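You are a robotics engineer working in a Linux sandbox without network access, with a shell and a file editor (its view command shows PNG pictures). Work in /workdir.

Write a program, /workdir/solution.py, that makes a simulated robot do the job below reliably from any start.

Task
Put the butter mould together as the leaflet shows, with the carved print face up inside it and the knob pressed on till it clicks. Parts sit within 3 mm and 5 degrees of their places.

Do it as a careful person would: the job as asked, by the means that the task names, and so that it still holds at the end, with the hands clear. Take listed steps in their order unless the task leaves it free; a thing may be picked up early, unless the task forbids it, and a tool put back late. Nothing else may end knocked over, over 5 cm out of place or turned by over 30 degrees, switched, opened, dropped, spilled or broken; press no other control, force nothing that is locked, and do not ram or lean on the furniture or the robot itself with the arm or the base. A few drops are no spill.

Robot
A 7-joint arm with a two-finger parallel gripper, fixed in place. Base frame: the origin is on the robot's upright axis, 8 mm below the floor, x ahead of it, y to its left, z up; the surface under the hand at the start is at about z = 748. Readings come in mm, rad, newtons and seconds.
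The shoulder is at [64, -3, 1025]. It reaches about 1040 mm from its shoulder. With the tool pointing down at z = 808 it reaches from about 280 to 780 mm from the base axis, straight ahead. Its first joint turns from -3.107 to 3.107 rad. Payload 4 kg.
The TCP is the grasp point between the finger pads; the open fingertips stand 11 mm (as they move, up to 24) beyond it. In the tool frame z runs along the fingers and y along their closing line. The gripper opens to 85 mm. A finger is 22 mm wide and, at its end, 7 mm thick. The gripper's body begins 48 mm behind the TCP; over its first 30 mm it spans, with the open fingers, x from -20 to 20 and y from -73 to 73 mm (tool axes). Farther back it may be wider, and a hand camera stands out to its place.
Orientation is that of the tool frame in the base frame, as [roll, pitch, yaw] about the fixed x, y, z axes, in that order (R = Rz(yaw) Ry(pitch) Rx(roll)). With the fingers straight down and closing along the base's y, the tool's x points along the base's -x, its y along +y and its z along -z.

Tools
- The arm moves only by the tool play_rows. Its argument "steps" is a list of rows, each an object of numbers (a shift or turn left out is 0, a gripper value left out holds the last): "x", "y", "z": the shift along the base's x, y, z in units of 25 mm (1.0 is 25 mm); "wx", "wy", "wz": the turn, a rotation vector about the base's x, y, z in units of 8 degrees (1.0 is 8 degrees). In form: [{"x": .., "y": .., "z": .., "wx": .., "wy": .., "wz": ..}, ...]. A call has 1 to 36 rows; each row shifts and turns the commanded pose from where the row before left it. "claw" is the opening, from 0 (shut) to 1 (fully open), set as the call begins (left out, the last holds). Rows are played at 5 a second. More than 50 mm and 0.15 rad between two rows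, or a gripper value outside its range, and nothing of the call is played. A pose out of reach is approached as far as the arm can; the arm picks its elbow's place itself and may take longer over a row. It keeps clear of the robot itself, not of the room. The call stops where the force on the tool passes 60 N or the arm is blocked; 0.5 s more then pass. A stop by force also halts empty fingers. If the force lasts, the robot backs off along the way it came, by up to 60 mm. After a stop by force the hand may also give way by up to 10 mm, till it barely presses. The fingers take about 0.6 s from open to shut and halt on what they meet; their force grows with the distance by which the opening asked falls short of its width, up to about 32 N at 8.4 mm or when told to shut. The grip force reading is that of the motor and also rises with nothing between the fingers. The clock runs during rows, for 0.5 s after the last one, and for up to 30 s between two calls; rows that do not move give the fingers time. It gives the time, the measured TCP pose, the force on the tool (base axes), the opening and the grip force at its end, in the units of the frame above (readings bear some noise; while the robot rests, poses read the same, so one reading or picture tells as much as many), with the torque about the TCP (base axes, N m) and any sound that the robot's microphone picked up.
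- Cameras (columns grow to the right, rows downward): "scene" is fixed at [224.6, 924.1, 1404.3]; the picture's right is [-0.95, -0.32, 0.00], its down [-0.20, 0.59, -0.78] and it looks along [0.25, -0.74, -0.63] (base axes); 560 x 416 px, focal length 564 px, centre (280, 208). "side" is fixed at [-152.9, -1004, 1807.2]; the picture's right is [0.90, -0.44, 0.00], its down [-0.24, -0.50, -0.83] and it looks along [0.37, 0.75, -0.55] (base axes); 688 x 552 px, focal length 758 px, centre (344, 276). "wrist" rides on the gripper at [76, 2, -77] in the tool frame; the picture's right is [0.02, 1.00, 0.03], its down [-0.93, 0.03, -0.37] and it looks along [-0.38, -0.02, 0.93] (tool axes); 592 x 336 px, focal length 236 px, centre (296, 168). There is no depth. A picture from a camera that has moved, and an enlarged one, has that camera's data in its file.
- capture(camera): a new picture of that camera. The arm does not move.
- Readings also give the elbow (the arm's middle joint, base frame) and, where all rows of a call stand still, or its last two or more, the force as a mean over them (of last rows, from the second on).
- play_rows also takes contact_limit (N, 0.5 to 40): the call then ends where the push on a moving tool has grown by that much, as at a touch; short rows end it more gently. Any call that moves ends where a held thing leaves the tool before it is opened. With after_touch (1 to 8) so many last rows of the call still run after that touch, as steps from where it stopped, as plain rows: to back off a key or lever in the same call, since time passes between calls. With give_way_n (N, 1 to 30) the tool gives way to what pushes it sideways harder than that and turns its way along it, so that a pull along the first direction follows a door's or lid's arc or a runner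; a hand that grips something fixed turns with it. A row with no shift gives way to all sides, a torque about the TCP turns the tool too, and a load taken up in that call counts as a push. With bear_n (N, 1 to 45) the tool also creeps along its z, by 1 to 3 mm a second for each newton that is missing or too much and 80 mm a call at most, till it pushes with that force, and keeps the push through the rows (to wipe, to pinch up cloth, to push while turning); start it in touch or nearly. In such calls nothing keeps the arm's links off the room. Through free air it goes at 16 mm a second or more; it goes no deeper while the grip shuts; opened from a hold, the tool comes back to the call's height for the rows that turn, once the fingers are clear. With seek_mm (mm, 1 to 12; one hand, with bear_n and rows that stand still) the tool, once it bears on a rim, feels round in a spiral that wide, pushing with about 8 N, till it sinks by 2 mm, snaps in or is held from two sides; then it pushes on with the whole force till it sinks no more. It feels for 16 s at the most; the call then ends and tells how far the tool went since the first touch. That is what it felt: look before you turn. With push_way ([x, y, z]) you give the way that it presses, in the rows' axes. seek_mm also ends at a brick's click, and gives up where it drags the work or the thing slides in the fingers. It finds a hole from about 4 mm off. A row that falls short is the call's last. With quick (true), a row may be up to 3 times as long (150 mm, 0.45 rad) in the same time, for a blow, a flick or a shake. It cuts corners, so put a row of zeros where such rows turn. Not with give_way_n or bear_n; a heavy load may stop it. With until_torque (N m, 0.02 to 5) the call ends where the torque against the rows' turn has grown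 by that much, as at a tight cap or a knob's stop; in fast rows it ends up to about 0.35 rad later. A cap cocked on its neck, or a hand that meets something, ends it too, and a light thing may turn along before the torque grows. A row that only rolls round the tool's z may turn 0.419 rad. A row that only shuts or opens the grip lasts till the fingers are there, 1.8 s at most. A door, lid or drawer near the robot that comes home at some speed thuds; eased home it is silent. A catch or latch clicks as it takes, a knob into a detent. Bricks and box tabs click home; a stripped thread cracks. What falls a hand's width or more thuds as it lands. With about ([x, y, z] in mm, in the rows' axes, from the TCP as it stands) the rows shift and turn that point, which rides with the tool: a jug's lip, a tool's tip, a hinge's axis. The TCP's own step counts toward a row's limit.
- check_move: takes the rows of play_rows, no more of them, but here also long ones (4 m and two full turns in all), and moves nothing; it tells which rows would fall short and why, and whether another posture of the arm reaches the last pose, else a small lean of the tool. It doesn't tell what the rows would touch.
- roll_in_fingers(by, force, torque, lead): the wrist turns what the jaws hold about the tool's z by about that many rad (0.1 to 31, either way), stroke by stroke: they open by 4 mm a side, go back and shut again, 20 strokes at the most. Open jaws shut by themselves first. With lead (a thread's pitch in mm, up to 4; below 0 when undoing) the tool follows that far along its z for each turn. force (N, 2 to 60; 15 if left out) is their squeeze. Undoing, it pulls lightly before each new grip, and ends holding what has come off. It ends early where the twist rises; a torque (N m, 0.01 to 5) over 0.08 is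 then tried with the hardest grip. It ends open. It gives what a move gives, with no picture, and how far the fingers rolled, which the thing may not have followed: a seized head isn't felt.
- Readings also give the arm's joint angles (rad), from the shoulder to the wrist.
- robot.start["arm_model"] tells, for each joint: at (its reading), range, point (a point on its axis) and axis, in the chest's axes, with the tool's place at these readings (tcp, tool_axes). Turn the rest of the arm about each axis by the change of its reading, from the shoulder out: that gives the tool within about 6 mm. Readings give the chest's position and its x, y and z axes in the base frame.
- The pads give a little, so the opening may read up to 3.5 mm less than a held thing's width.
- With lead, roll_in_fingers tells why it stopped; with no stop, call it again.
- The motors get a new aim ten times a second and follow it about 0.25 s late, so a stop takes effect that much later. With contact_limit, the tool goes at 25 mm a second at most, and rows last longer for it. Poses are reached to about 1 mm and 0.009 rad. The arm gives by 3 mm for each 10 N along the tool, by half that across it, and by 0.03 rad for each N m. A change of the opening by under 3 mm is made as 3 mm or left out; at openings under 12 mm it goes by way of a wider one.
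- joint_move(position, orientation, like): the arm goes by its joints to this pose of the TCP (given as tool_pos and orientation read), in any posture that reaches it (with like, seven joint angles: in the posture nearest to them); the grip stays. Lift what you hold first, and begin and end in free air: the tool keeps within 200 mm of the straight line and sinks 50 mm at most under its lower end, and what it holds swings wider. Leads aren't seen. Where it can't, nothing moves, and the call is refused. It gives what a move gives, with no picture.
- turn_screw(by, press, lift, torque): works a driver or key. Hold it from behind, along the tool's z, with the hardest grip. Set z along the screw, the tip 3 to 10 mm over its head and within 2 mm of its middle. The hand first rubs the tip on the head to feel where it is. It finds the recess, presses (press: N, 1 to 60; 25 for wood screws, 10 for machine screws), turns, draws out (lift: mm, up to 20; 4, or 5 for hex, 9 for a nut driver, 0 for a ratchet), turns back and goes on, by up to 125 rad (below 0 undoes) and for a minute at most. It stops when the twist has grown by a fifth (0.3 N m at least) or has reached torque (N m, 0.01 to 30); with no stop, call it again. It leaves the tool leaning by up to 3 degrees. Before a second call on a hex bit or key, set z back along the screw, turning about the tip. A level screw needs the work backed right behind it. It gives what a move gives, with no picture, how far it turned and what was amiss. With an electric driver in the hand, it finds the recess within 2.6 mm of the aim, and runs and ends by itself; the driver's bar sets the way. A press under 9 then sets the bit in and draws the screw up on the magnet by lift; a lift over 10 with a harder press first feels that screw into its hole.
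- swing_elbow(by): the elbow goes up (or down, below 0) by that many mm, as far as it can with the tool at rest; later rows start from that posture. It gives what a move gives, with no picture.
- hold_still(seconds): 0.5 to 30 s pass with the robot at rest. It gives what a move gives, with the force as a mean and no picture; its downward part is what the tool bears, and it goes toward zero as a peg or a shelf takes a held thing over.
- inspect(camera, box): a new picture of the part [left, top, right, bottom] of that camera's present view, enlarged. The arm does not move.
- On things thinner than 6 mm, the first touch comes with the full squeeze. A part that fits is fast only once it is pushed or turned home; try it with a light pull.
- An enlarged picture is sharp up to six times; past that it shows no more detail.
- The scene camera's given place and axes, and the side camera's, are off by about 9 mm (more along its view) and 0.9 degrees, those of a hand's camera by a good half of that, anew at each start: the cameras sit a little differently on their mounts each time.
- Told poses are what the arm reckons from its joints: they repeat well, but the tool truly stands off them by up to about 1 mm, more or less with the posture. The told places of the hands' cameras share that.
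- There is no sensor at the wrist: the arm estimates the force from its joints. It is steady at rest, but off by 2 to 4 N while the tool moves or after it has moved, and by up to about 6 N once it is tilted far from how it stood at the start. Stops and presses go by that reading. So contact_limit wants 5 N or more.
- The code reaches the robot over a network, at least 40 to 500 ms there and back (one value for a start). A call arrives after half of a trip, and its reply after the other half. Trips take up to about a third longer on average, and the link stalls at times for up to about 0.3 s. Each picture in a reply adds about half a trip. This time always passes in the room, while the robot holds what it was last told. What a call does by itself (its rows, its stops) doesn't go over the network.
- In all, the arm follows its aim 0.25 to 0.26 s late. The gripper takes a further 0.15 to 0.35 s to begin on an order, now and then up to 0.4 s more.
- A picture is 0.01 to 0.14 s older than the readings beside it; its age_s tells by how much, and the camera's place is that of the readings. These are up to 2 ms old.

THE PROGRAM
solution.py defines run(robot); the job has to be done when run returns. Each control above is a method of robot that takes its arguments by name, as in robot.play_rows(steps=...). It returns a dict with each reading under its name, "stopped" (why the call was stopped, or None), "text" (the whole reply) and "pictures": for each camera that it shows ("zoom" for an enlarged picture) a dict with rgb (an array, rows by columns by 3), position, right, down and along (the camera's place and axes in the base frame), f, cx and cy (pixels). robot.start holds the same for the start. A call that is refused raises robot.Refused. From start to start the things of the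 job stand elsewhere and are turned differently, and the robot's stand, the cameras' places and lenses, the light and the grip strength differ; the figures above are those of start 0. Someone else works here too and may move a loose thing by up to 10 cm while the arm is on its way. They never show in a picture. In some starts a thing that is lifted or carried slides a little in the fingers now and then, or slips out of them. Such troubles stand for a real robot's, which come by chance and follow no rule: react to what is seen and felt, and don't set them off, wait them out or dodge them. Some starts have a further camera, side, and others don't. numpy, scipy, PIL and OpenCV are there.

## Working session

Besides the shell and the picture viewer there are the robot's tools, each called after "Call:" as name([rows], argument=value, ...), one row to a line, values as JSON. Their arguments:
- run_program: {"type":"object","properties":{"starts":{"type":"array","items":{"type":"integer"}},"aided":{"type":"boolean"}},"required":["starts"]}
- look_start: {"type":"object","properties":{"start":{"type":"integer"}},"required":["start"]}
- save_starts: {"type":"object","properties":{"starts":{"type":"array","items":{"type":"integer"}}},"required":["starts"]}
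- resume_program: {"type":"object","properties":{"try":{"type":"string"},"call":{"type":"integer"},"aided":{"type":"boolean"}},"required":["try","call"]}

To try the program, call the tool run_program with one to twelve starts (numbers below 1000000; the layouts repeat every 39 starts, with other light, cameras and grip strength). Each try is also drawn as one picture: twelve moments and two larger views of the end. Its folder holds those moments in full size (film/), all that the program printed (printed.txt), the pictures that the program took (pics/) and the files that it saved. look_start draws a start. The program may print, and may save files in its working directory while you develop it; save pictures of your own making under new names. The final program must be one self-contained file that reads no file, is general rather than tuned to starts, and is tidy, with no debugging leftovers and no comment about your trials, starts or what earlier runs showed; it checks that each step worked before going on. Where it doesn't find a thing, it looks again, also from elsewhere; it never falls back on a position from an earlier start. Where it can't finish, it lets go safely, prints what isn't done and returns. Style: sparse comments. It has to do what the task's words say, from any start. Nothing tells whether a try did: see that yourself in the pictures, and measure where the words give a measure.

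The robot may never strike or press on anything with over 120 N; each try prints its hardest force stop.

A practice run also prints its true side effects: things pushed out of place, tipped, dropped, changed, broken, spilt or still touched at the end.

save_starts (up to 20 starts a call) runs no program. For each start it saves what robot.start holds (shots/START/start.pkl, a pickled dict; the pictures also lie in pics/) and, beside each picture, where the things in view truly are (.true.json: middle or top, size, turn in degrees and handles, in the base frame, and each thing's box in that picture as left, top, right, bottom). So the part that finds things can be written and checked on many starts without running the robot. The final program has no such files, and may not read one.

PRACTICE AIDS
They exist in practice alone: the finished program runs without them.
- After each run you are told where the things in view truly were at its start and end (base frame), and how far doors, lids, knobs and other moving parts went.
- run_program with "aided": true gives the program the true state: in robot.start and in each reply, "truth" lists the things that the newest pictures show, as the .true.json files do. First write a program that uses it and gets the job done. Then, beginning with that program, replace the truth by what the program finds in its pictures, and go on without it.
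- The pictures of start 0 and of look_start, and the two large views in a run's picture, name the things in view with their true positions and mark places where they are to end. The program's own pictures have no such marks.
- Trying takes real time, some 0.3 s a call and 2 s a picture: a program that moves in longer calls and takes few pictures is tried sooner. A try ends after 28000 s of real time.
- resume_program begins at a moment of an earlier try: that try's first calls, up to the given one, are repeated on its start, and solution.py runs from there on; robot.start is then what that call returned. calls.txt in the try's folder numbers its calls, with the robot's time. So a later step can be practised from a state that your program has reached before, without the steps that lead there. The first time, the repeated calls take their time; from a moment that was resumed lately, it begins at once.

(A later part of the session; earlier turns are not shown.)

View /workdir/runs/002_start1/pics/000_side.png

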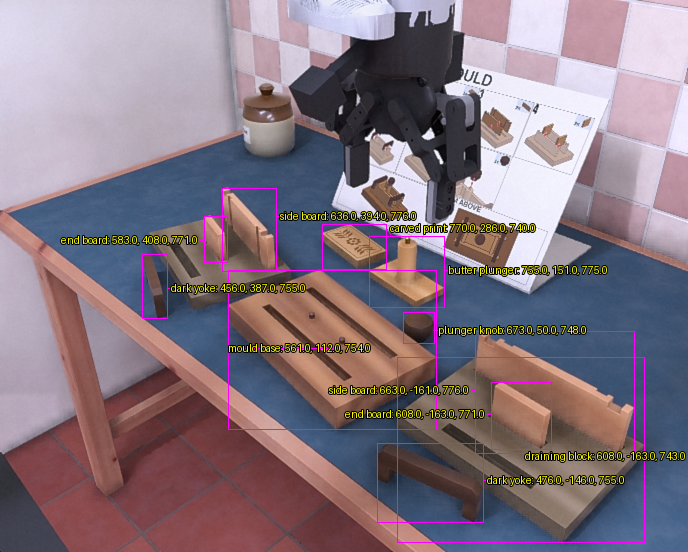

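```bash
cd /workdir; python3 - <<'E'
import json,pickle
for s in range(39):
    d=pickle.load(open(f'shots/{s}/start.pkl','rb'))
    T={}
    for c in ['scene','wrist','side']:
        try:
            for t in json.load(open(f'shots/{s}/pics/000_{c}.true.json'))['things']:
                T[(t['name'],tuple(t['centre']))]=t
        except FileNotFoundError: pass
    print('---',s,d['tool_pos'],d['orientation'],list(d['pictures']), d['joint angles'])
    for k in sorted(T):
        t=T[k]; print('   ',t['name'],t['centre'],t['size'],t['yaw'],t['tilt'],t['foot_top_z'], [x for x in t if x not in('name','centre','size','yaw','tilt','foot_top_z','box')])
E
```

```text
--- 0 [450.0, -26.1, 1084.0] [3.141, 0.002, -3.14] ['scene', 'wrist', 'side'] [0.922, 0.552, 1.644, 1.553, -0.552, 1.623, -2.438]
    butter plunger [634.0, -4.0, 791.0] [108.0, 58.0, 87.0] -96.0 0 [748.0, 835.0] []
    carved print [686.0, 369.0, 756.0] [108.0, 58.0, 16.0] 127.0 0 [748.0, 764.0] []
    dark yoke [390.0, 458.0, 771.0] [114.0, 14.0, 47.0] 99.0 0 [748.0, 795.0] []
    dark yoke [492.0, 144.0, 771.0] [114.0, 14.0, 47.0] -11.0 0 [748.0, 795.0] []
    draining block [467.0, -87.0, 759.0] [224.0, 160.0, 22.0] -87.0 0 [748.0, 770.0] []
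    end board [467.0, -87.0, 787.0] [67.0, 12.0, 60.0] 93.0 0 [757.0, 817.0] []
    end board [517.0, 520.0, 787.0] [67.0, 12.0, 60.0] -84.0 0 [757.0, 817.0] []
    mould base [458.0, 288.0, 770.0] [260.0, 156.0, 44.0] 7.0 0 [748.0, 792.0] []
    plunger knob [708.0, 152.0, 764.0] [42.0, 42.0, 32.0] 163.0 0 [748.0, 780.0] []
    side board [522.0, -85.0, 792.0] [194.0, 12.0, 70.0] -87.0 0 [757.0, 827.0] []
    side board [571.0, 528.0, 792.0] [194.0, 12.0, 70.0] 98.0 0 [757.0, 827.0] []
--- 1 [454.7, -105.5, 1085.0] [3.141, 0.002, 3.14] ['scene', 'wrist', 'side'] [0.126, 0.239, 0.511, 1.482, -0.119, 1.449, -2.754]
    butter plunger [755.0, 151.0, 775.0] [108.0, 58.0, 87.0] 86.0 0 [732.0, 819.0] []
    carved print [770.0, 286.0, 740.0] [108.0, 58.0, 16.0] 81.0 0 [732.0, 748.0] []
    dark yoke [456.0, 387.0, 755.0] [114.0, 14.0, 47.0] 69.0 0 [732.0, 779.0] []
    dark yoke [476.0, -146.0, 755.0] [114.0, 14.0, 47.0] -73.0 0 [732.0, 779.0] []
    draining block [608.0, -163.0, 743.0] [224.0, 160.0, 22.0] -88.0 0 [732.0, 754.0] []
    end board [583.0, 408.0, 771.0] [67.0, 12.0, 60.0] 75.0 0 [741.0, 801.0] []
    end board [608.0, -163.0, 771.0] [67.0, 12.0, 60.0] -90.0 0 [741.0, 801.0] []
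    mould base [561.0, 112.0, 754.0] [260.0, 156.0, 44.0] 84.0 0 [732.0, 776.0] []
    plunger knob [673.0, 50.0, 748.0] [42.0, 42.0, 32.0] 77.0 0 [732.0, 764.0] []
    side board [636.0, 394.0, 776.0] [194.0, 12.0, 70.0] 76.0 0 [741.0, 811.0] []
    side board [663.0, -161.0, 776.0] [194.0, 12.0, 70.0] -88.0 0 [741.0, 811.0] []
--- 2 [457.1, -52.4, 1091.4] [3.141, 0.002, 3.14] ['scene', 'wrist', 'side'] [2.101, -0.756, 1.358, 1.501, 0.754, 1.766, 2.503]
    butter plunger [645.0, 136.0, 791.0] [108.0, 58.0, 87.0] 91.0 0 [748.0, 835.0] []
    carved print [651.0, 402.0, 756.0] [108.0, 58.0, 16.0] -92.0 0 [748.0, 764.0] []
    dark yoke [349.0, 526.0, 771.0] [114.0, 14.0, 47.0] -91.0 0 [748.0, 795.0] []
    dark yoke [408.0, -114.0, 771.0] [114.0, 14.0, 47.0] 68.0 0 [748.0, 795.0] []
    draining block [562.0, -129.0, 759.0] [224.0, 160.0, 22.0] -84.0 0 [748.0, 770.0] []
    end board [489.0, 479.0, 787.0] [67.0, 12.0, 60.0] 88.0 0 [757.0, 817.0] []
    end board [562.0, -129.0, 787.0] [67.0, 12.0, 60.0] 96.0 0 [757.0, 817.0] []
    mould base [497.0, 197.0, 770.0] [260.0, 156.0, 44.0] -86.0 0 [748.0, 792.0] []
    plunger knob [402.0, 19.0, 764.0] [42.0, 42.0, 32.0] 140.0 0 [748.0, 780.0] []
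    side board [544.0, 478.0, 792.0] [194.0, 12.0, 70.0] 88.0 0 [757.0, 827.0] []
    side board [616.0, -123.0, 792.0] [194.0, 12.0, 70.0] -84.0 0 [757.0, 827.0] []
--- 3 [366.2, 277.8, 1011.0] [-3.141, 0.002, -3.142] ['scene', 'wrist', 'side'] [0.611, 0.291, -0.162, 1.634, 0.051, 1.218, 2.356]
    butter plunger [727.0, -184.0, 782.0] [108.0, 58.0, 87.0] -29.0 0 [738.0, 825.0] []
    carved print [639.0, 273.0, 746.0] [108.0, 58.0, 16.0] 11.0 0 [738.0, 754.0] []
    dark yoke [397.0, 406.0, 771.0] [114.0, 14.0, 47.0] 106.0 0 [747.0, 794.0] []
    dark yoke [477.0, -181.0, 771.0] [114.0, 14.0, 47.0] 96.0 0 [747.0, 794.0] []
    draining block [450.0, 422.0, 749.0] [224.0, 160.0, 22.0] -74.0 0 [738.0, 760.0] []
    end board [450.0, 422.0, 777.0] [67.0, 12.0, 60.0] -74.0 0 [747.0, 807.0] []
    end board [532.0, -175.0, 777.0] [67.0, 12.0, 60.0] -86.0 0 [747.0, 807.0] []
    mould base [450.0, 115.0, 760.0] [260.0, 156.0, 44.0] -92.0 0 [738.0, 782.0] []
    plunger knob [705.0, 65.0, 754.0] [42.0, 42.0, 32.0] -94.0 0 [738.0, 770.0] []
    side board [503.0, 437.0, 782.0] [194.0, 12.0, 70.0] 106.0 0 [747.0, 817.0] []
    side board [586.0, -169.0, 782.0] [194.0, 12.0, 70.0] -84.0 0 [747.0, 817.0] []
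--- 4 [446.3, 48.8, 1071.2] [3.141, 0.002, 3.141] ['scene', 'wrist', 'side'] [-0.705, 0.412, -1.215, 1.538, 0.389, 1.459, 2.618]
    butter plunger [681.0, 39.0, 785.0] [108.0, 58.0, 87.0] -59.0 0 [741.0, 828.0] []
    carved print [667.0, 250.0, 749.0] [108.0, 58.0, 16.0] -124.0 0 [741.0, 757.0] []
    dark yoke [626.0, -150.0, 765.0] [114.0, 14.0, 47.0] -30.0 0 [741.0, 788.0] []
    dark yoke [674.0, 428.0, 765.0] [114.0, 14.0, 47.0] -107.0 0 [741.0, 788.0] []
    draining block [447.0, -125.0, 752.0] [224.0, 160.0, 22.0] -87.0 0 [741.0, 763.0] []
    end board [424.0, 475.0, 780.0] [67.0, 12.0, 60.0] -91.0 0 [750.0, 810.0] []
    end board [447.0, -125.0, 780.0] [67.0, 12.0, 60.0] 93.0 0 [750.0, 810.0] []
    mould base [487.0, 158.0, 763.0] [260.0, 156.0, 44.0] -85.0 0 [741.0, 785.0] []
    plunger knob [350.0, 166.0, 757.0] [42.0, 42.0, 32.0] -104.0 0 [741.0, 773.0] []
    side board [479.0, 472.0, 785.0] [194.0, 12.0, 70.0] 87.0 0 [750.0, 820.0] []
    side board [502.0, -122.0, 785.0] [194.0, 12.0, 70.0] -87.0 0 [750.0, 820.0] []
--- 5 [479.5, 256.6, 1031.7] [3.14, 0.002, 3.14] ['scene', 'wrist', 'side'] [0.3, 0.485, -0.41, 1.309, 0.19, 1.384, 2.438]
    butter plunger [716.0, 32.0, 786.0] [108.0, 58.0, 87.0] 87.0 0 [742.0, 829.0] []
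    carved print [728.0, 393.0, 750.0] [108.0, 58.0, 16.0] -4.0 0 [742.0, 758.0] []
    dark yoke [392.0, 169.0, 766.0] [114.0, 14.0, 47.0] 87.0 0 [742.0, 789.0] []
    dark yoke [440.0, -62.0, 766.0] [114.0, 14.0, 47.0] 78.0 0 [742.0, 789.0] []
    draining block [482.0, 465.0, 753.0] [224.0, 160.0, 22.0] -77.0 0 [742.0, 764.0] []
    end board [482.0, 465.0, 781.0] [67.0, 12.0, 60.0] 103.0 0 [751.0, 811.0] []
    end board [578.0, -139.0, 781.0] [67.0, 12.0, 60.0] -79.0 0 [751.0, 811.0] []
    mould base [537.0, 168.0, 764.0] [260.0, 156.0, 44.0] -84.0 0 [742.0, 786.0] []
    plunger knob [686.0, 292.0, 758.0] [42.0, 42.0, 32.0] 141.0 0 [742.0, 774.0] []
    side board [536.0, 478.0, 786.0] [194.0, 12.0, 70.0] 103.0 0 [751.0, 821.0] []
    side board [631.0, -127.0, 786.0] [194.0, 12.0, 70.0] -77.0 0 [751.0, 821.0] []
--- 6 [445.2, -115.2, 1046.2] [3.142, 0.0, 3.14] ['scene', 'wrist', 'side'] [0.133, 0.246, 0.55, 1.604, -0.133, 1.328, -2.707]
    butter plunger [686.0, 89.0, 783.0] [108.0, 58.0, 87.0] -92.0 0 [740.0, 827.0] []
    carved print [666.0, 325.0, 748.0] [108.0, 58.0, 16.0] 117.0 0 [740.0, 756.0] []
    dark yoke [365.0, 59.0, 763.0] [114.0, 14.0, 47.0] 109.0 0 [740.0, 787.0] []
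    dark yoke [366.0, 441.0, 763.0] [114.0, 14.0, 47.0] 104.0 0 [740.0, 787.0] []
    draining block [547.0, -120.0, 751.0] [224.0, 160.0, 22.0] -94.0 0 [740.0, 762.0] []
    end board [501.0, 437.0, 779.0] [67.0, 12.0, 60.0] 89.0 0 [749.0, 809.0] []
    end board [547.0, -120.0, 779.0] [67.0, 12.0, 60.0] 86.0 0 [749.0, 809.0] []
    mould base [489.0, 154.0, 762.0] [260.0, 156.0, 44.0] -73.0 0 [740.0, 784.0] []
    plunger knob [673.0, 198.0, 756.0] [42.0, 42.0, 32.0] -132.0 0 [740.0, 772.0] []
    side board [556.0, 436.0, 784.0] [194.0, 12.0, 70.0] 89.0 0 [749.0, 819.0] []
    side board [602.0, -125.0, 784.0] [194.0, 12.0, 70.0] -94.0 0 [749.0, 819.0] []
--- 7 [454.7, -70.6, 1063.1] [3.14, 0.002, -3.142] ['scene', 'wrist', 'side'] [2.042, -0.766, 1.398, 1.578, 0.757, 1.684, 2.541]
    butter plunger [637.0, 104.0, 780.0] [108.0, 58.0, 87.0] -49.0 0 [736.0, 823.0] []
    carved print [597.0, 393.0, 744.0] [108.0, 58.0, 16.0] -153.0 0 [736.0, 752.0] []
    dark yoke [319.0, 379.0, 760.0] [114.0, 14.0, 47.0] 123.0 0 [736.0, 783.0] []
    dark yoke [332.0, 72.0, 760.0] [114.0, 14.0, 47.0] 119.0 0 [736.0, 783.0] []
    draining block [490.0, -146.0, 747.0] [224.0, 160.0, 22.0] -95.0 0 [736.0, 758.0] []
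    end board [436.0, 483.0, 775.0] [67.0, 12.0, 60.0] 91.0 0 [745.0, 805.0] []
    end board [490.0, -146.0, 775.0] [67.0, 12.0, 60.0] 85.0 0 [745.0, 805.0] []
    mould base [454.0, 188.0, 758.0] [260.0, 156.0, 44.0] -82.0 0 [736.0, 780.0] []
    plunger knob [631.0, 210.0, 752.0] [42.0, 42.0, 32.0] 95.0 0 [736.0, 768.0] []
    side board [491.0, 485.0, 780.0] [194.0, 12.0, 70.0] 91.0 0 [745.0, 815.0] []
    side board [545.0, -150.0, 780.0] [194.0, 12.0, 70.0] -95.0 0 [745.0, 815.0] []
--- 8 [366.6, 278.0, 1101.0] [3.14, 0.001, -3.14] ['scene', 'wrist', 'side'] [0.606, 0.246, -0.171, 1.4, 0.042, 1.496, 2.368]
    butter plunger [651.0, -28.0, 789.0] [108.0, 58.0, 87.0] -101.0 0 [745.0, 832.0] []
    carved print [682.0, 410.0, 753.0] [108.0, 58.0, 16.0] 80.0 0 [745.0, 761.0] []
    dark yoke [401.0, -3.0, 769.0] [114.0, 14.0, 47.0] -89.0 0 [745.0, 792.0] []
    dark yoke [421.0, 460.0, 769.0] [114.0, 14.0, 47.0] 103.0 0 [745.0, 792.0] []
    end board [511.0, -74.0, 784.0] [67.0, 12.0, 60.0] 82.0 0 [754.0, 814.0] []
    end board [551.0, 503.0, 784.0] [67.0, 12.0, 60.0] 85.0 0 [754.0, 814.0] []
    mould base [524.0, 197.0, 767.0] [260.0, 156.0, 44.0] -101.0 0 [745.0, 789.0] []
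    plunger knob [650.0, 203.0, 761.0] [42.0, 42.0, 32.0] 115.0 0 [745.0, 777.0] []
    side board [565.0, -82.0, 789.0] [194.0, 12.0, 70.0] -98.0 0 [754.0, 824.0] []
    side board [606.0, 498.0, 789.0] [194.0, 12.0, 70.0] 85.0 0 [754.0, 824.0] []
--- 9 [480.8, -166.2, 1041.1] [-3.14, 0.003, -3.14] ['scene', 'wrist', 'side'] [0.141, 0.408, 0.784, 1.463, -0.29, 1.386, -2.487]
    butter plunger [657.0, -180.0, 775.0] [108.0, 58.0, 87.0] -133.0 0 [731.0, 818.0] []
    carved print [636.0, 277.0, 739.0] [108.0, 58.0, 16.0] -158.0 0 [731.0, 747.0] []
    dark yoke [347.0, 438.0, 755.0] [114.0, 14.0, 47.0] -92.0 0 [731.0, 778.0] []
    dark yoke [377.0, -219.0, 755.0] [114.0, 14.0, 47.0] 82.0 0 [731.0, 778.0] []
    draining block [494.0, -150.0, 742.0] [224.0, 160.0, 22.0] -94.0 0 [731.0, 753.0] []
    end board [460.0, 402.0, 770.0] [67.0, 12.0, 60.0] 74.0 0 [740.0, 800.0] []
    end board [494.0, -150.0, 770.0] [67.0, 12.0, 60.0] 86.0 0 [740.0, 800.0] []
    mould base [498.0, 59.0, 753.0] [260.0, 156.0, 44.0] -4.0 0 [731.0, 775.0] []
    plunger knob [532.0, 214.0, 747.0] [42.0, 42.0, 32.0] 47.0 0 [731.0, 763.0] []
    side board [513.0, 387.0, 775.0] [194.0, 12.0, 70.0] 74.0 0 [740.0, 810.0] []
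    side board [549.0, -154.0, 775.0] [194.0, 12.0, 70.0] -94.0 0 [740.0, 810.0] []
--- 10 [474.1, 265.3, 1005.3] [3.141, 0.0, -3.141] ['scene', 'wrist', 'side'] [0.379, 0.489, -0.307, 1.372, 0.148, 1.302, 2.45]
    butter plunger [659.0, 16.0, 786.0] [108.0, 58.0, 87.0] -12.0 0 [742.0, 829.0] []
    carved print [601.0, 529.0, 750.0] [108.0, 58.0, 16.0] 127.0 0 [742.0, 758.0] []
    dark yoke [346.0, 320.0, 766.0] [114.0, 14.0, 47.0] -68.0 0 [742.0, 789.0] []
    dark yoke [399.0, 56.0, 766.0] [114.0, 14.0, 47.0] 62.0 0 [742.0, 789.0] []
    draining block [438.0, 556.0, 753.0] [224.0, 160.0, 22.0] -85.0 0 [742.0, 764.0] []
    draining block [477.0, -33.0, 753.0] [224.0, 160.0, 22.0] -106.0 0 [742.0, 764.0] []
    end board [438.0, 556.0, 781.0] [67.0, 12.0, 60.0] 95.0 0 [751.0, 811.0] []
    end board [477.0, -33.0, 781.0] [67.0, 12.0, 60.0] 74.0 0 [751.0, 811.0] []
    leaflet [840.0, 361.0, 875.0] [420.0, 193.0, 265.0] -79.0 0 [742.0, 1008.0] []
    mould base [532.0, 295.0, 764.0] [260.0, 156.0, 44.0] 3.0 0 [742.0, 786.0] []
    plunger knob [662.0, 138.0, 758.0] [42.0, 42.0, 32.0] 53.0 0 [742.0, 774.0] []
    side board [493.0, 561.0, 786.0] [194.0, 12.0, 70.0] 95.0 0 [751.0, 821.0] []
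    side board [530.0, -49.0, 786.0] [194.0, 12.0, 70.0] -106.0 0 [751.0, 821.0] []
--- 11 [459.4, -35.9, 1079.8] [3.14, 0.002, -3.14] ['scene', 'wrist', 'side'] [-0.942, 0.593, -1.482, 1.477, 0.592, 1.597, 2.641]
    butter plunger [729.0, -161.0, 777.0] [108.0, 58.0, 87.0] 13.0 0 [733.0, 820.0] []
    carved print [653.0, 324.0, 741.0] [108.0, 58.0, 16.0] 103.0 0 [733.0, 749.0] []
    dark yoke [353.0, 350.0, 757.0] [114.0, 14.0, 47.0] -107.0 0 [733.0, 780.0] []
    dark yoke [392.0, -200.0, 757.0] [114.0, 14.0, 47.0] -64.0 0 [733.0, 780.0] []
    draining block [533.0, -111.0, 744.0] [224.0, 160.0, 22.0] -83.0 0 [733.0, 755.0] []
    end board [484.0, 441.0, 772.0] [67.0, 12.0, 60.0] 95.0 0 [742.0, 802.0] []
    end board [533.0, -111.0, 772.0] [67.0, 12.0, 60.0] 97.0 0 [742.0, 802.0] []
    mould base [433.0, 149.0, 755.0] [260.0, 156.0, 44.0] -75.0 0 [733.0, 777.0] []
    plunger knob [618.0, 166.0, 749.0] [42.0, 42.0, 32.0] 52.0 0 [733.0, 765.0] []
    side board [539.0, 447.0, 777.0] [194.0, 12.0, 70.0] 95.0 0 [742.0, 812.0] []
    side board [587.0, -105.0, 777.0] [194.0, 12.0, 70.0] -83.0 0 [742.0, 812.0] []
--- 12 [446.3, -121.3, 1050.3] [3.142, 0.0, -3.141] ['scene', 'wrist', 'side'] [0.129, 0.253, 0.569, 1.585, -0.138, 1.344, -2.684]
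    butter plunger [761.0, -139.0, 790.0] [108.0, 58.0, 87.0] 24.0 0 [747.0, 834.0] []
    carved print [714.0, 416.0, 755.0] [108.0, 58.0, 16.0] -40.0 0 [747.0, 763.0] []
    dark yoke [421.0, 445.0, 770.0] [114.0, 14.0, 47.0] 44.0 0 [747.0, 794.0] []
    dark yoke [478.0, -120.0, 770.0] [114.0, 14.0, 47.0] 100.0 0 [747.0, 794.0] []
    draining block [596.0, -125.0, 758.0] [224.0, 160.0, 22.0] -88.0 0 [747.0, 769.0] []
    end board [554.0, 460.0, 786.0] [67.0, 12.0, 60.0] 92.0 0 [756.0, 816.0] []
    end board [596.0, -125.0, 786.0] [67.0, 12.0, 60.0] 92.0 0 [756.0, 816.0] []
    mould base [636.0, 147.0, 769.0] [260.0, 156.0, 44.0] 2.0 0 [747.0, 791.0] []
    plunger knob [453.0, 279.0, 763.0] [42.0, 42.0, 32.0] -18.0 0 [747.0, 779.0] []
    side board [609.0, 462.0, 791.0] [194.0, 12.0, 70.0] 92.0 0 [756.0, 826.0] []
    side board [651.0, -123.0, 791.0] [194.0, 12.0, 70.0] -88.0 0 [756.0, 826.0] []
--- 13 [279.3, 374.6, 1070.9] [3.138, -0.002, 3.14] ['scene', 'wrist', 'side'] [1.035, 0.297, -0.003, 1.424, -0.003, 1.421, 2.105]
    butter plunger [699.0, -111.0, 781.0] [108.0, 58.0, 87.0] 82.0 0 [738.0, 825.0] []
    carved print [679.0, 312.0, 746.0] [108.0, 58.0, 16.0] -41.0 0 [738.0, 754.0] []
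    dark yoke [467.0, 24.0, 761.0] [114.0, 14.0, 47.0] -132.0 0 [738.0, 785.0] []
    dark yoke [653.0, 443.0, 761.0] [114.0, 14.0, 47.0] 129.0 0 [738.0, 785.0] []
    draining block [495.0, 473.0, 749.0] [224.0, 160.0, 22.0] -89.0 0 [738.0, 760.0] []
    end board [495.0, 473.0, 777.0] [67.0, 12.0, 60.0] -88.0 0 [747.0, 807.0] []
    end board [530.0, -116.0, 777.0] [67.0, 12.0, 60.0] 87.0 0 [747.0, 807.0] []
    mould base [491.0, 203.0, 760.0] [260.0, 156.0, 44.0] 1.0 0 [738.0, 782.0] []
    plunger knob [647.0, 94.0, 754.0] [42.0, 42.0, 32.0] -2.0 0 [738.0, 770.0] []
    side board [550.0, 474.0, 782.0] [194.0, 12.0, 70.0] 91.0 0 [747.0, 817.0] []
    side board [585.0, -119.0, 782.0] [194.0, 12.0, 70.0] -93.0 0 [747.0, 817.0] []
--- 14 [298.8, 306.6, 1048.1] [3.141, 0.0, 3.141] ['scene', 'wrist', 'side'] [0.904, 0.202, -0.002, 1.623, 0.0, 1.316, 2.236]
    butter plunger [751.0, 70.0, 792.0] [108.0, 58.0, 87.0] 3.0 0 [748.0, 835.0] []
    carved print [736.0, 169.0, 756.0] [108.0, 58.0, 16.0] 24.0 0 [748.0, 764.0] []
< truncated lines 173-302 >
...9, 2.615]
    butter plunger [643.0, -121.0, 790.0] [108.0, 58.0, 87.0] -87.0 0 [747.0, 834.0] []
    carved print [678.0, 138.0, 755.0] [108.0, 58.0, 16.0] -77.0 0 [747.0, 763.0] []
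    dark yoke [319.0, -117.0, 770.0] [114.0, 14.0, 47.0] -69.0 0 [747.0, 794.0] []
    dark yoke [350.0, 235.0, 770.0] [114.0, 14.0, 47.0] -81.0 0 [747.0, 794.0] []
    draining block [453.0, -234.0, 758.0] [224.0, 160.0, 22.0] -84.0 0 [747.0, 769.0] []
    draining block [518.0, 392.0, 758.0] [224.0, 160.0, 22.0] -94.0 0 [747.0, 769.0] []
    end board [453.0, -234.0, 786.0] [67.0, 12.0, 60.0] 96.0 0 [756.0, 816.0] []
    end board [518.0, 392.0, 786.0] [67.0, 12.0, 60.0] 86.0 0 [756.0, 816.0] []
    leaflet [830.0, -22.0, 880.0] [420.0, 193.0, 265.0] -92.0 0 [747.0, 1012.0] []
    mould base [481.0, 88.0, 769.0] [260.0, 156.0, 44.0] -81.0 0 [747.0, 791.0] []
    plunger knob [335.0, 29.0, 763.0] [42.0, 42.0, 32.0] 159.0 0 [747.0, 779.0] []
    side board [508.0, -228.0, 791.0] [194.0, 12.0, 70.0] -84.0 0 [756.0, 826.0] []
    side board [573.0, 388.0, 791.0] [194.0, 12.0, 70.0] 86.0 0 [756.0, 826.0] []
--- 26 [267.5, 372.8, 1024.2] [3.141, 0.0, -3.141] ['scene', 'wrist', 'side'] [1.056, 0.305, -0.005, 1.564, 0.002, 1.272, 2.079]
    butter plunger [616.0, -51.0, 786.0] [108.0, 58.0, 87.0] -58.0 0 [743.0, 830.0] []
    carved print [687.0, 299.0, 751.0] [108.0, 58.0, 16.0] -109.0 0 [743.0, 759.0] []
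    dark yoke [335.0, 48.0, 766.0] [114.0, 14.0, 47.0] 94.0 0 [743.0, 790.0] []
    dark yoke [652.0, 409.0, 766.0] [114.0, 14.0, 47.0] 3.0 0 [743.0, 790.0] []
    draining block [510.0, 415.0, 754.0] [224.0, 160.0, 22.0] -86.0 0 [743.0, 765.0] []
    end board [435.0, -137.0, 782.0] [67.0, 12.0, 60.0] 96.0 0 [752.0, 812.0] []
    end board [510.0, 415.0, 782.0] [67.0, 12.0, 60.0] -84.0 0 [752.0, 812.0] []
    mould base [469.0, 143.0, 765.0] [260.0, 156.0, 44.0] -93.0 0 [743.0, 787.0] []
    plunger knob [664.0, 166.0, 759.0] [42.0, 42.0, 32.0] -101.0 0 [743.0, 775.0] []
    side board [489.0, -131.0, 787.0] [194.0, 12.0, 70.0] -84.0 0 [752.0, 822.0] []
    side board [565.0, 418.0, 787.0] [194.0, 12.0, 70.0] 94.0 0 [752.0, 822.0] []
--- 27 [480.7, -254.0, 1028.7] [-3.14, -0.002, 3.141] ['scene', 'wrist', 'side'] [-0.182, 0.485, 0.597, 1.342, -0.267, 1.393, -2.372]
    butter plunger [740.0, 6.0, 779.0] [108.0, 58.0, 87.0] -102.0 0 [736.0, 823.0] []
    carved print [699.0, 301.0, 744.0] [108.0, 58.0, 16.0] 140.0 0 [736.0, 752.0] []
    dark yoke [414.0, 262.0, 759.0] [114.0, 14.0, 47.0] 117.0 0 [736.0, 783.0] []
    dark yoke [448.0, -120.0, 759.0] [114.0, 14.0, 47.0] 93.0 0 [736.0, 783.0] []
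    draining block [582.0, -212.0, 747.0] [224.0, 160.0, 22.0] -94.0 0 [736.0, 758.0] []
    end board [530.0, 417.0, 775.0] [67.0, 12.0, 60.0] 94.0 0 [745.0, 805.0] []
    end board [582.0, -212.0, 775.0] [67.0, 12.0, 60.0] 86.0 0 [745.0, 805.0] []
    mould base [559.0, 128.0, 758.0] [260.0, 156.0, 44.0] -89.0 0 [736.0, 780.0] []
    plunger knob [688.0, 86.0, 752.0] [42.0, 42.0, 32.0] -9.0 0 [736.0, 768.0] []
    side board [584.0, 422.0, 780.0] [194.0, 12.0, 70.0] 94.0 0 [745.0, 815.0] []
    side board [637.0, -215.0, 780.0] [194.0, 12.0, 70.0] -94.0 0 [745.0, 815.0] []
--- 28 [422.5, 181.8, 1061.8] [3.142, 0.0, 3.141] ['scene', 'wrist', 'side'] [0.017, 0.288, -0.597, 1.522, 0.162, 1.382, 2.515]
    butter plunger [632.0, -112.0, 775.0] [108.0, 58.0, 87.0] -112.0 0 [732.0, 819.0] []
    carved print [609.0, 318.0, 740.0] [108.0, 58.0, 16.0] -103.0 0 [732.0, 748.0] []
    dark yoke [310.0, 440.0, 755.0] [114.0, 14.0, 47.0] 88.0 0 [732.0, 779.0] []
    dark yoke [345.0, -74.0, 755.0] [114.0, 14.0, 47.0] -89.0 0 [732.0, 779.0] []
    draining block [444.0, 379.0, 743.0] [224.0, 160.0, 22.0] -94.0 0 [732.0, 754.0] []
    end board [444.0, 379.0, 771.0] [67.0, 12.0, 60.0] -92.0 0 [741.0, 801.0] []
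    end board [454.0, -177.0, 771.0] [67.0, 12.0, 60.0] -85.0 0 [741.0, 801.0] []
    mould base [475.0, 117.0, 754.0] [260.0, 156.0, 44.0] -93.0 0 [732.0, 776.0] []
    plunger knob [355.0, 162.0, 748.0] [42.0, 42.0, 32.0] -5.0 0 [732.0, 764.0] []
    side board [499.0, 376.0, 776.0] [194.0, 12.0, 70.0] 86.0 0 [741.0, 811.0] []
    side board [509.0, -173.0, 776.0] [194.0, 12.0, 70.0] -87.0 0 [741.0, 811.0] []
--- 29 [483.2, 248.2, 1034.0] [-3.142, 0.0, 3.14] ['scene', 'wrist', 'side'] [0.288, 0.482, -0.398, 1.306, 0.183, 1.389, 2.463]
    butter plunger [740.0, -29.0, 789.0] [108.0, 58.0, 87.0] -178.0 0 [746.0, 833.0] []
    carved print [667.0, 239.0, 754.0] [108.0, 58.0, 16.0] 106.0 0 [746.0, 762.0] []
    dark yoke [396.0, 321.0, 769.0] [114.0, 14.0, 47.0] -141.0 0 [746.0, 793.0] []
    dark yoke [433.0, -104.0, 769.0] [114.0, 14.0, 47.0] -38.0 0 [746.0, 793.0] []
    draining block [528.0, 436.0, 757.0] [224.0, 160.0, 22.0] -67.0 0 [746.0, 768.0] []
    end board [528.0, 436.0, 785.0] [67.0, 12.0, 60.0] 113.0 0 [755.0, 815.0] []
    end board [582.0, -135.0, 785.0] [67.0, 12.0, 60.0] 90.0 0 [755.0, 815.0] []
    leaflet [875.0, 307.0, 878.0] [420.0, 193.0, 265.0] -82.0 0 [746.0, 1011.0] []
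    mould base [521.0, 134.0, 768.0] [260.0, 156.0, 44.0] -74.0 0 [746.0, 790.0] []
    plunger knob [710.0, -112.0, 762.0] [42.0, 42.0, 32.0] 108.0 0 [746.0, 778.0] []
    side board [579.0, 457.0, 790.0] [194.0, 12.0, 70.0] 113.0 0 [755.0, 825.0] []
    side board [637.0, -136.0, 790.0] [194.0, 12.0, 70.0] -90.0 0 [755.0, 825.0] []
--- 30 [272.5, 388.7, 1068.6] [-3.142, 0.0, 3.141] ['scene', 'wrist', 'side'] [1.096, 0.319, 0.04, 1.4, -0.012, 1.424, 2.086]
    butter plunger [711.0, -6.0, 792.0] [108.0, 58.0, 87.0] 110.0 0 [748.0, 835.0] []
    carved print [721.0, 140.0, 756.0] [108.0, 58.0, 16.0] -82.0 0 [748.0, 764.0] []
    dark yoke [419.0, -287.0, 772.0] [114.0, 14.0, 47.0] 108.0 0 [748.0, 795.0] []
    dark yoke [574.0, 427.0, 781.0] [114.0, 14.0, 47.0] 57.0 0 [757.0, 804.0] []
    end board [531.0, -168.0, 787.0] [67.0, 12.0, 60.0] 83.0 0 [757.0, 817.0] []
    end board [620.0, 397.0, 787.0] [67.0, 12.0, 60.0] 57.0 0 [757.0, 817.0] []
    mould base [509.0, 105.0, 770.0] [260.0, 156.0, 44.0] -96.0 0 [748.0, 792.0] []
    plunger knob [407.0, -132.0, 764.0] [42.0, 42.0, 32.0] -13.0 0 [748.0, 780.0] []
    side board [585.0, -175.0, 792.0] [194.0, 12.0, 70.0] -97.0 0 [757.0, 827.0] []
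    side board [666.0, 368.0, 792.0] [194.0, 12.0, 70.0] 57.0 0 [757.0, 827.0] []
--- 31 [489.7, 170.3, 1036.0] [3.14, 0.0, -3.141] ['scene', 'wrist', 'side'] [-0.084, 0.475, -0.733, 1.398, 0.316, 1.386, 2.491]
    butter plunger [728.0, 3.0, 776.0] [108.0, 58.0, 87.0] 124.0 0 [733.0, 820.0] []
    carved print [746.0, 128.0, 741.0] [108.0, 58.0, 16.0] 114.0 0 [733.0, 749.0] []
    dark yoke [439.0, 279.0, 756.0] [114.0, 14.0, 47.0] 100.0 0 [733.0, 780.0] []
    dark yoke [712.0, -249.0, 756.0] [114.0, 14.0, 47.0] -73.0 0 [733.0, 780.0] []
    draining block [587.0, 400.0, 744.0] [224.0, 160.0, 22.0] -85.0 0 [733.0, 755.0] []
    end board [495.0, -209.0, 772.0] [67.0, 12.0, 60.0] 90.0 0 [742.0, 802.0] []
    end board [587.0, 400.0, 772.0] [67.0, 12.0, 60.0] 95.0 0 [742.0, 802.0] []
    mould base [551.0, 97.0, 755.0] [260.0, 156.0, 44.0] -96.0 0 [733.0, 777.0] []
    plunger knob [408.0, 9.0, 749.0] [42.0, 42.0, 32.0] 10.0 0 [733.0, 765.0] []
    side board [550.0, -209.0, 777.0] [194.0, 12.0, 70.0] -90.0 0 [742.0, 812.0] []
    side board [642.0, 404.0, 777.0] [194.0, 12.0, 70.0] 95.0 0 [742.0, 812.0] []
--- 32 [307.8, 438.6, 991.5] [3.141, 0.0, 3.141] ['scene', 'wrist', 'side'] [1.054, 0.504, 0.002, 1.365, -0.002, 1.272, 2.089]
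    butter plunger [649.0, 150.0, 786.0] [108.0, 58.0, 87.0] 64.0 0 [742.0, 829.0] []
    carved print [722.0, 468.0, 750.0] [108.0, 58.0, 16.0] -106.0 0 [742.0, 758.0] []
    dark yoke [346.0, 323.0, 766.0] [114.0, 14.0, 47.0] -95.0 0 [742.0, 789.0] []
    dark yoke [384.0, 22.0, 766.0] [114.0, 14.0, 47.0] -151.0 0 [742.0, 789.0] []
    draining block [516.0, 471.0, 753.0] [224.0, 160.0, 22.0] -75.0 0 [742.0, 764.0] []
    end board [465.0, -96.0, 781.0] [67.0, 12.0, 60.0] 81.0 0 [751.0, 811.0] []
    end board [516.0, 471.0, 781.0] [67.0, 12.0, 60.0] 105.0 0 [751.0, 811.0] []
    mould base [498.0, 184.0, 764.0] [260.0, 156.0, 44.0] -95.0 0 [742.0, 786.0] []
    plunger knob [616.0, 0.0, 758.0] [42.0, 42.0, 32.0] -43.0 0 [742.0, 774.0] []
    side board [520.0, -104.0, 786.0] [194.0, 12.0, 70.0] -99.0 0 [751.0, 821.0] []
    side board [569.0, 484.0, 786.0] [194.0, 12.0, 70.0] 105.0 0 [751.0, 821.0] []
--- 33 [357.2, 267.8, 1102.2] [3.14, 0.0, -3.14] ['scene', 'wrist', 'side'] [0.588, 0.215, -0.183, 1.438, 0.038, 1.491, 2.374]
    butter plunger [678.0, -158.0, 792.0] [108.0, 58.0, 87.0] -48.0 0 [749.0, 836.0] []
    carved print [678.0, 259.0, 757.0] [108.0, 58.0, 16.0] 176.0 0 [749.0, 765.0] []
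    dark yoke [380.0, 34.0, 772.0] [114.0, 14.0, 47.0] -111.0 0 [749.0, 796.0] []
    dark yoke [412.0, 420.0, 772.0] [114.0, 14.0, 47.0] 80.0 0 [749.0, 796.0] []
    draining block [507.0, 355.0, 760.0] [224.0, 160.0, 22.0] -97.0 0 [749.0, 771.0] []
    end board [496.0, -188.0, 788.0] [67.0, 12.0, 60.0] 83.0 0 [758.0, 818.0] []
    end board [507.0, 355.0, 788.0] [67.0, 12.0, 60.0] 83.0 0 [758.0, 818.0] []
    mould base [509.0, 90.0, 771.0] [260.0, 156.0, 44.0] -99.0 0 [749.0, 793.0] []
    plunger knob [690.0, -20.0, 765.0] [42.0, 42.0, 32.0] -88.0 0 [749.0, 781.0] []
    side board [551.0, -195.0, 793.0] [194.0, 12.0, 70.0] -98.0 0 [758.0, 828.0] []
    side board [562.0, 348.0, 793.0] [194.0, 12.0, 70.0] 83.0 0 [758.0, 828.0] []
--- 34 [439.5, -76.9, 1073.6] [3.142, 0.0, -3.141] ['scene', 'wrist', 'side'] [0.374, 0.208, 0.724, 1.58, -0.14, 1.407, -2.779]
    butter plunger [653.0, 43.0, 782.0] [108.0, 58.0, 87.0] -53.0 0 [738.0, 825.0] []
    carved print [625.0, 446.0, 746.0] [108.0, 58.0, 16.0] 67.0 0 [738.0, 754.0] []
    dark yoke [303.0, 367.0, 762.0] [114.0, 14.0, 47.0] -97.0 0 [738.0, 785.0] []
    dark yoke [348.0, -29.0, 762.0] [114.0, 14.0, 47.0] -76.0 0 [738.0, 785.0] []
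    draining block [500.0, -25.0, 749.0] [224.0, 160.0, 22.0] -77.0 0 [738.0, 760.0] []
    end board [422.0, 549.0, 777.0] [67.0, 12.0, 60.0] 102.0 0 [747.0, 807.0] []
    end board [500.0, -25.0, 777.0] [67.0, 12.0, 60.0] 103.0 0 [747.0, 807.0] []
    mould base [418.0, 245.0, 760.0] [260.0, 156.0, 44.0] -93.0 0 [738.0, 782.0] []
    plunger knob [583.0, 559.0, 754.0] [42.0, 42.0, 32.0] -6.0 0 [738.0, 770.0] []
    side board [476.0, 560.0, 782.0] [194.0, 12.0, 70.0] 102.0 0 [747.0, 817.0] []
    side board [554.0, -13.0, 782.0] [194.0, 12.0, 70.0] -77.0 0 [747.0, 817.0] []
--- 35 [486.1, 242.7, 1014.7] [-3.141, 0.0, 3.142] ['scene', 'wrist', 'side'] [0.241, 0.501, -0.452, 1.353, 0.216, 1.337, 2.447]
    butter plunger [643.0, 170.0, 782.0] [108.0, 58.0, 87.0] -92.0 0 [738.0, 825.0] []
    carved print [663.0, 458.0, 746.0] [108.0, 58.0, 16.0] 31.0 0 [738.0, 754.0] []
    dark yoke [330.0, 505.0, 762.0] [114.0, 14.0, 47.0] -70.0 0 [738.0, 785.0] []
    dark yoke [658.0, -123.0, 762.0] [114.0, 14.0, 47.0] 22.0 0 [738.0, 785.0] []
    draining block [455.0, 496.0, 749.0] [224.0, 160.0, 22.0] -73.0 0 [738.0, 760.0] []
    draining block [511.0, -94.0, 749.0] [224.0, 160.0, 22.0] -80.0 0 [738.0, 760.0] []
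    end board [455.0, 496.0, 777.0] [67.0, 12.0, 60.0] 107.0 0 [747.0, 807.0] []
    end board [511.0, -94.0, 777.0] [67.0, 12.0, 60.0] 100.0 0 [747.0, 807.0] []
    leaflet [861.0, 285.0, 871.0] [420.0, 193.0, 265.0] -90.0 0 [738.0, 1004.0] []
    mould base [511.0, 195.0, 760.0] [260.0, 156.0, 44.0] -96.0 0 [738.0, 782.0] []
    plunger knob [361.0, 140.0, 754.0] [42.0, 42.0, 32.0] 14.0 0 [738.0, 770.0] []
    side board [507.0, 512.0, 782.0] [194.0, 12.0, 70.0] 107.0 0 [747.0, 817.0] []
    side board [565.0, -84.0, 782.0] [194.0, 12.0, 70.0] -80.0 0 [747.0, 817.0] []
--- 36 [458.5, -32.7, 1031.2] [-3.141, 0.0, 3.14] ['scene', 'wrist', 'side'] [2.155, -0.869, 1.347, 1.658, 0.846, 1.684, 2.344]
    butter plunger [662.0, -129.0, 791.0] [108.0, 58.0, 87.0] -120.0 0 [748.0, 835.0] []
    carved print [698.0, 90.0, 756.0] [108.0, 58.0, 16.0] -108.0 0 [748.0, 764.0] []
    dark yoke [359.0, -291.0, 755.0] [114.0, 14.0, 47.0] 102.0 90 [748.0, 762.0] []
    dark yoke [458.0, 339.0, 780.0] [114.0, 14.0, 47.0] 65.0 0 [757.0, 804.0] []
    draining block [470.0, -277.0, 759.0] [224.0, 160.0, 22.0] -77.0 0 [748.0, 770.0] []
    draining block [508.0, 316.0, 759.0] [224.0, 160.0, 22.0] -115.0 0 [748.0, 770.0] []
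    end board [470.0, -277.0, 787.0] [67.0, 12.0, 60.0] 103.0 0 [757.0, 817.0] []
    end board [508.0, 316.0, 787.0] [67.0, 12.0, 60.0] 65.0 0 [757.0, 817.0] []
    mould base [516.0, 18.0, 770.0] [260.0, 156.0, 44.0] -75.0 0 [748.0, 792.0] []
    plunger knob [382.0, 13.0, 764.0] [42.0, 42.0, 32.0] 112.0 0 [748.0, 780.0] []
    side board [524.0, -265.0, 792.0] [194.0, 12.0, 70.0] -77.0 0 [757.0, 827.0] []
    side board [558.0, 292.0, 792.0] [194.0, 12.0, 70.0] 65.0 0 [757.0, 827.0] []
--- 37 [329.3, 321.0, 1003.0] [-3.142, 0.0, -3.141] ['scene', 'wrist', 'side'] [0.848, 0.305, -0.03, 1.635, 0.01, 1.201, 2.26]
    butter plunger [690.0, 21.0, 786.0] [108.0, 58.0, 87.0] 121.0 0 [743.0, 830.0] []
    carved print [667.0, 183.0, 751.0] [108.0, 58.0, 16.0] -172.0 0 [743.0, 759.0] []
    dark yoke [350.0, 434.0, 766.0] [114.0, 14.0, 47.0] 76.0 0 [743.0, 790.0] []
    dark yoke [569.0, 472.0, 775.0] [114.0, 14.0, 47.0] -67.0 0 [752.0, 799.0] []
    draining block [519.0, 450.0, 754.0] [224.0, 160.0, 22.0] 113.0 0 [743.0, 765.0] []
    end board [477.0, -137.0, 782.0] [67.0, 12.0, 60.0] -89.0 0 [752.0, 812.0] []
    end board [519.0, 450.0, 782.0] [67.0, 12.0, 60.0] -67.0 0 [752.0, 812.0] []
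    mould base [474.0, 146.0, 765.0] [260.0, 156.0, 44.0] -71.0 0 [743.0, 787.0] []
    plunger knob [374.0, 27.0, 759.0] [42.0, 42.0, 32.0] -14.0 0 [743.0, 775.0] []
    side board [422.0, -138.0, 787.0] [194.0, 12.0, 70.0] -89.0 0 [752.0, 822.0] []
    side board [468.0, 429.0, 787.0] [194.0, 12.0, 70.0] 113.0 0 [752.0, 822.0] []
--- 38 [323.6, 368.5, 1060.8] [3.14, 0.0, -3.142] ['scene', 'wrist', 'side'] [0.969, 0.344, 0.031, 1.388, -0.01, 1.408, 2.204]
    butter plunger [655.0, 165.0, 785.0] [108.0, 58.0, 87.0] 0.0 0 [741.0, 828.0] []
    carved print [672.0, 369.0, 749.0] [108.0, 58.0, 16.0] -98.0 0 [741.0, 757.0] []
    dark yoke [389.0, 479.0, 765.0] [114.0, 14.0, 47.0] 70.0 0 [741.0, 788.0] []
    dark yoke [412.0, 67.0, 765.0] [114.0, 14.0, 47.0] -143.0 0 [741.0, 788.0] []
    draining block [515.0, 561.0, 752.0] [224.0, 160.0, 22.0] -78.0 0 [741.0, 763.0] []
    end board [515.0, 561.0, 780.0] [67.0, 12.0, 60.0] 102.0 0 [750.0, 810.0] []
    end board [610.0, -32.0, 780.0] [67.0, 12.0, 60.0] 89.0 0 [750.0, 810.0] []
    mould base [466.0, 267.0, 763.0] [260.0, 156.0, 44.0] -93.0 0 [741.0, 785.0] []
    plunger knob [682.0, 272.0, 757.0] [42.0, 42.0, 32.0] 164.0 0 [741.0, 773.0] []
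    side board [569.0, 573.0, 785.0] [194.0, 12.0, 70.0] 102.0 0 [750.0, 820.0] []
    side board [665.0, -33.0, 785.0] [194.0, 12.0, 70.0] -91.0 0 [750.0, 820.0] []
```

```bash
cd /workdir; cat > solution.py <<'E'
def run(robot):
    robot.inspect(camera="side", box=[330, 60, 620, 300])
    robot.inspect(camera="side", box=[350, 70, 490, 180])
    robot.inspect(camera="side", box=[470, 80, 620, 200])
    robot.inspect(camera="side", box=[340, 150, 480, 260])
    robot.inspect(camera="side", box=[430, 180, 570, 290])
E
python3 - <<'E'
import json,pickle
for s in range(39):
    T={}
    for c in ['scene','wrist','side']:
        try:
            for t in json.load(open(f'shots/{s}/pics/000_{c}.true.json'))['things']:
                T[(t['name'],tuple(t['centre']))]=t
        except FileNotFoundError: pass
    z0=min(t['foot_top_z'][0] for t in T.values())
    o=[(t['name'],t['tilt'],t['foot_top_z'][0]-z0) for t in T.values() if t['tilt']!=0 or (t['name']=='dark yoke' and t['foot_top_z'][0]-z0>3)]
    names=set(t['name'] for t in T.values())
    print(s,z0,len(T),o,[ (t['centre'],t['yaw']) for t in T.values() if t['name']=='leaflet'], names-{'mould base','carved print','side board','end board','dark yoke','butter plunger','plunger knob','draining block','leaflet'})
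E
```

```text
0 748.0 11 [] [] set()
1 732.0 11 [] [] set()
2 748.0 11 [] [] set()
3 738.0 11 [('dark yoke', 0, 9.0), ('dark yoke', 0, 9.0)] [] set()
4 741.0 11 [] [] set()
5 742.0 11 [] [] set()
6 740.0 11 [] [] set()
7 736.0 11 [] [] set()
8 745.0 10 [] [] set()
9 731.0 11 [] [] set()
10 742.0 13 [] [([840.0, 361.0, 875.0], -79.0)] set()
11 733.0 11 [] [] set()
12 747.0 11 [] [] set()
13 738.0 11 [] [] set()
14 748.0 10 [] [] set()
15 738.0 11 [] [] set()
16 730.0 11 [] [] set()
17 747.0 12 [('dark yoke', 90, 0.0)] [] set()
18 739.0 11 [] [] set()
19 732.0 11 [('dark yoke', 0, 9.0)] [] set()
20 733.0 11 [('dark yoke', 0, 9.0)] [] set()
21 739.0 11 [] [] set()
22 746.0 11 [] [] set()
23 734.0 11 [] [] set()
24 747.0 11 [] [] set()
25 747.0 13 [] [([830.0, -22.0, 880.0], -92.0)] set()
26 743.0 11 [] [] set()
27 736.0 11 [] [] set()
28 732.0 11 [] [] set()
29 746.0 12 [] [([875.0, 307.0, 878.0], -82.0)] set()
30 748.0 10 [('dark yoke', 0, 9.0)] [] set()
31 733.0 11 [] [] set()
32 742.0 11 [] [] set()
33 749.0 11 [] [] set()
34 738.0 11 [] [] set()
35 738.0 13 [] [([861.0, 285.0, 871.0], -90.0)] set()
36 748.0 12 [('dark yoke', 0, 9.0), ('dark yoke', 90, 0.0)] [] set()
37 743.0 11 [('dark yoke', 0, 9.0)] [] set()
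38 741.0 11 [] [] set()
```

Call:
run_program(starts=[1])

```text
start 1: the program ran to its end; ended at 1 s after 5 calls; force stops 0; side effects: none; picture: runs/004_start1/film.png
truly, at the start (base frame, mm): mould base middle [561.0, 112.0, 754.0], turned 84.0 degrees; carved print middle [770.0, 286.0, 740.0], turned 81.0 degrees; side board middle [636.0, 394.0, 776.0], turned 76.0 degrees; end board middle [583.0, 408.0, 771.0], turned 75.0 degrees; dark yoke middle [456.0, 387.0, 755.0], turned 69.0 degrees; side board middle [663.0, -161.0, 776.0], turned -88.0 degrees; end board middle [608.0, -163.0, 771.0], turned -90.0 degrees; dark yoke middle [476.0, -146.0, 755.0], turned -73.0 degrees; butter plunger middle [755.0, 151.0, 775.0], turned 86.0 degrees; plunger knob middle [673.0, 50.0, 748.0], turned 77.0 degrees; draining block middle [608.0, -163.0, 743.0], turned -88.0 degrees
truly, at the end (base frame, mm): mould base middle [561.0, 112.0, 754.0], turned 84.0 degrees; carved print middle [770.0, 286.0, 740.0], turned 81.0 degrees; side board middle [636.0, 394.0, 776.0], turned 76.0 degrees; end board middle [583.0, 408.0, 771.0], turned 75.0 degrees; dark yoke middle [456.0, 387.0, 755.0], turned 69.0 degrees; side board middle [663.0, -161.0, 776.0], turned -88.0 degrees; end board middle [608.0, -163.0, 771.0], turned -90.0 degrees; dark yoke middle [476.0, -146.0, 755.0], turned -73.0 degrees; butter plunger middle [755.0, 151.0, 775.0], turned 86.0 degrees; plunger knob middle [673.0, 50.0, 748.0], turned 77.0 degrees; draining block middle [608.0, -163.0, 743.0], turned -88.0 degrees
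```

```bash
cd /workdir; ls -R runs/004_start1; cat runs/004_start1/calls.txt
```

```text
runs/004_start1:
calls.txt
film
film.png
pics
printed.txt
solution.py

runs/004_start1/film:
00_0s.png
01_0s.png
02_0s.png
03_0s.png
04_0s.png
05_0s.png
06_1s.png
07_1s.png
08_1s.png
09_1s.png
10_1s.png
11_1s.png

runs/004_start1/pics:
000_scene.json
000_scene.png
000_side.json
000_side.png
000_wrist.json
000_wrist.png
001_zoom.json
001_zoom.png
002_zoom.json
002_zoom.png
003_zoom.json
003_zoom.png
004_zoom.json
004_zoom.png
005_zoom.json
005_zoom.png
1 0.1 s inspect
2 0.2 s inspect
3 0.3 s inspect
4 0.5 s inspect
5 0.6 s inspect
```

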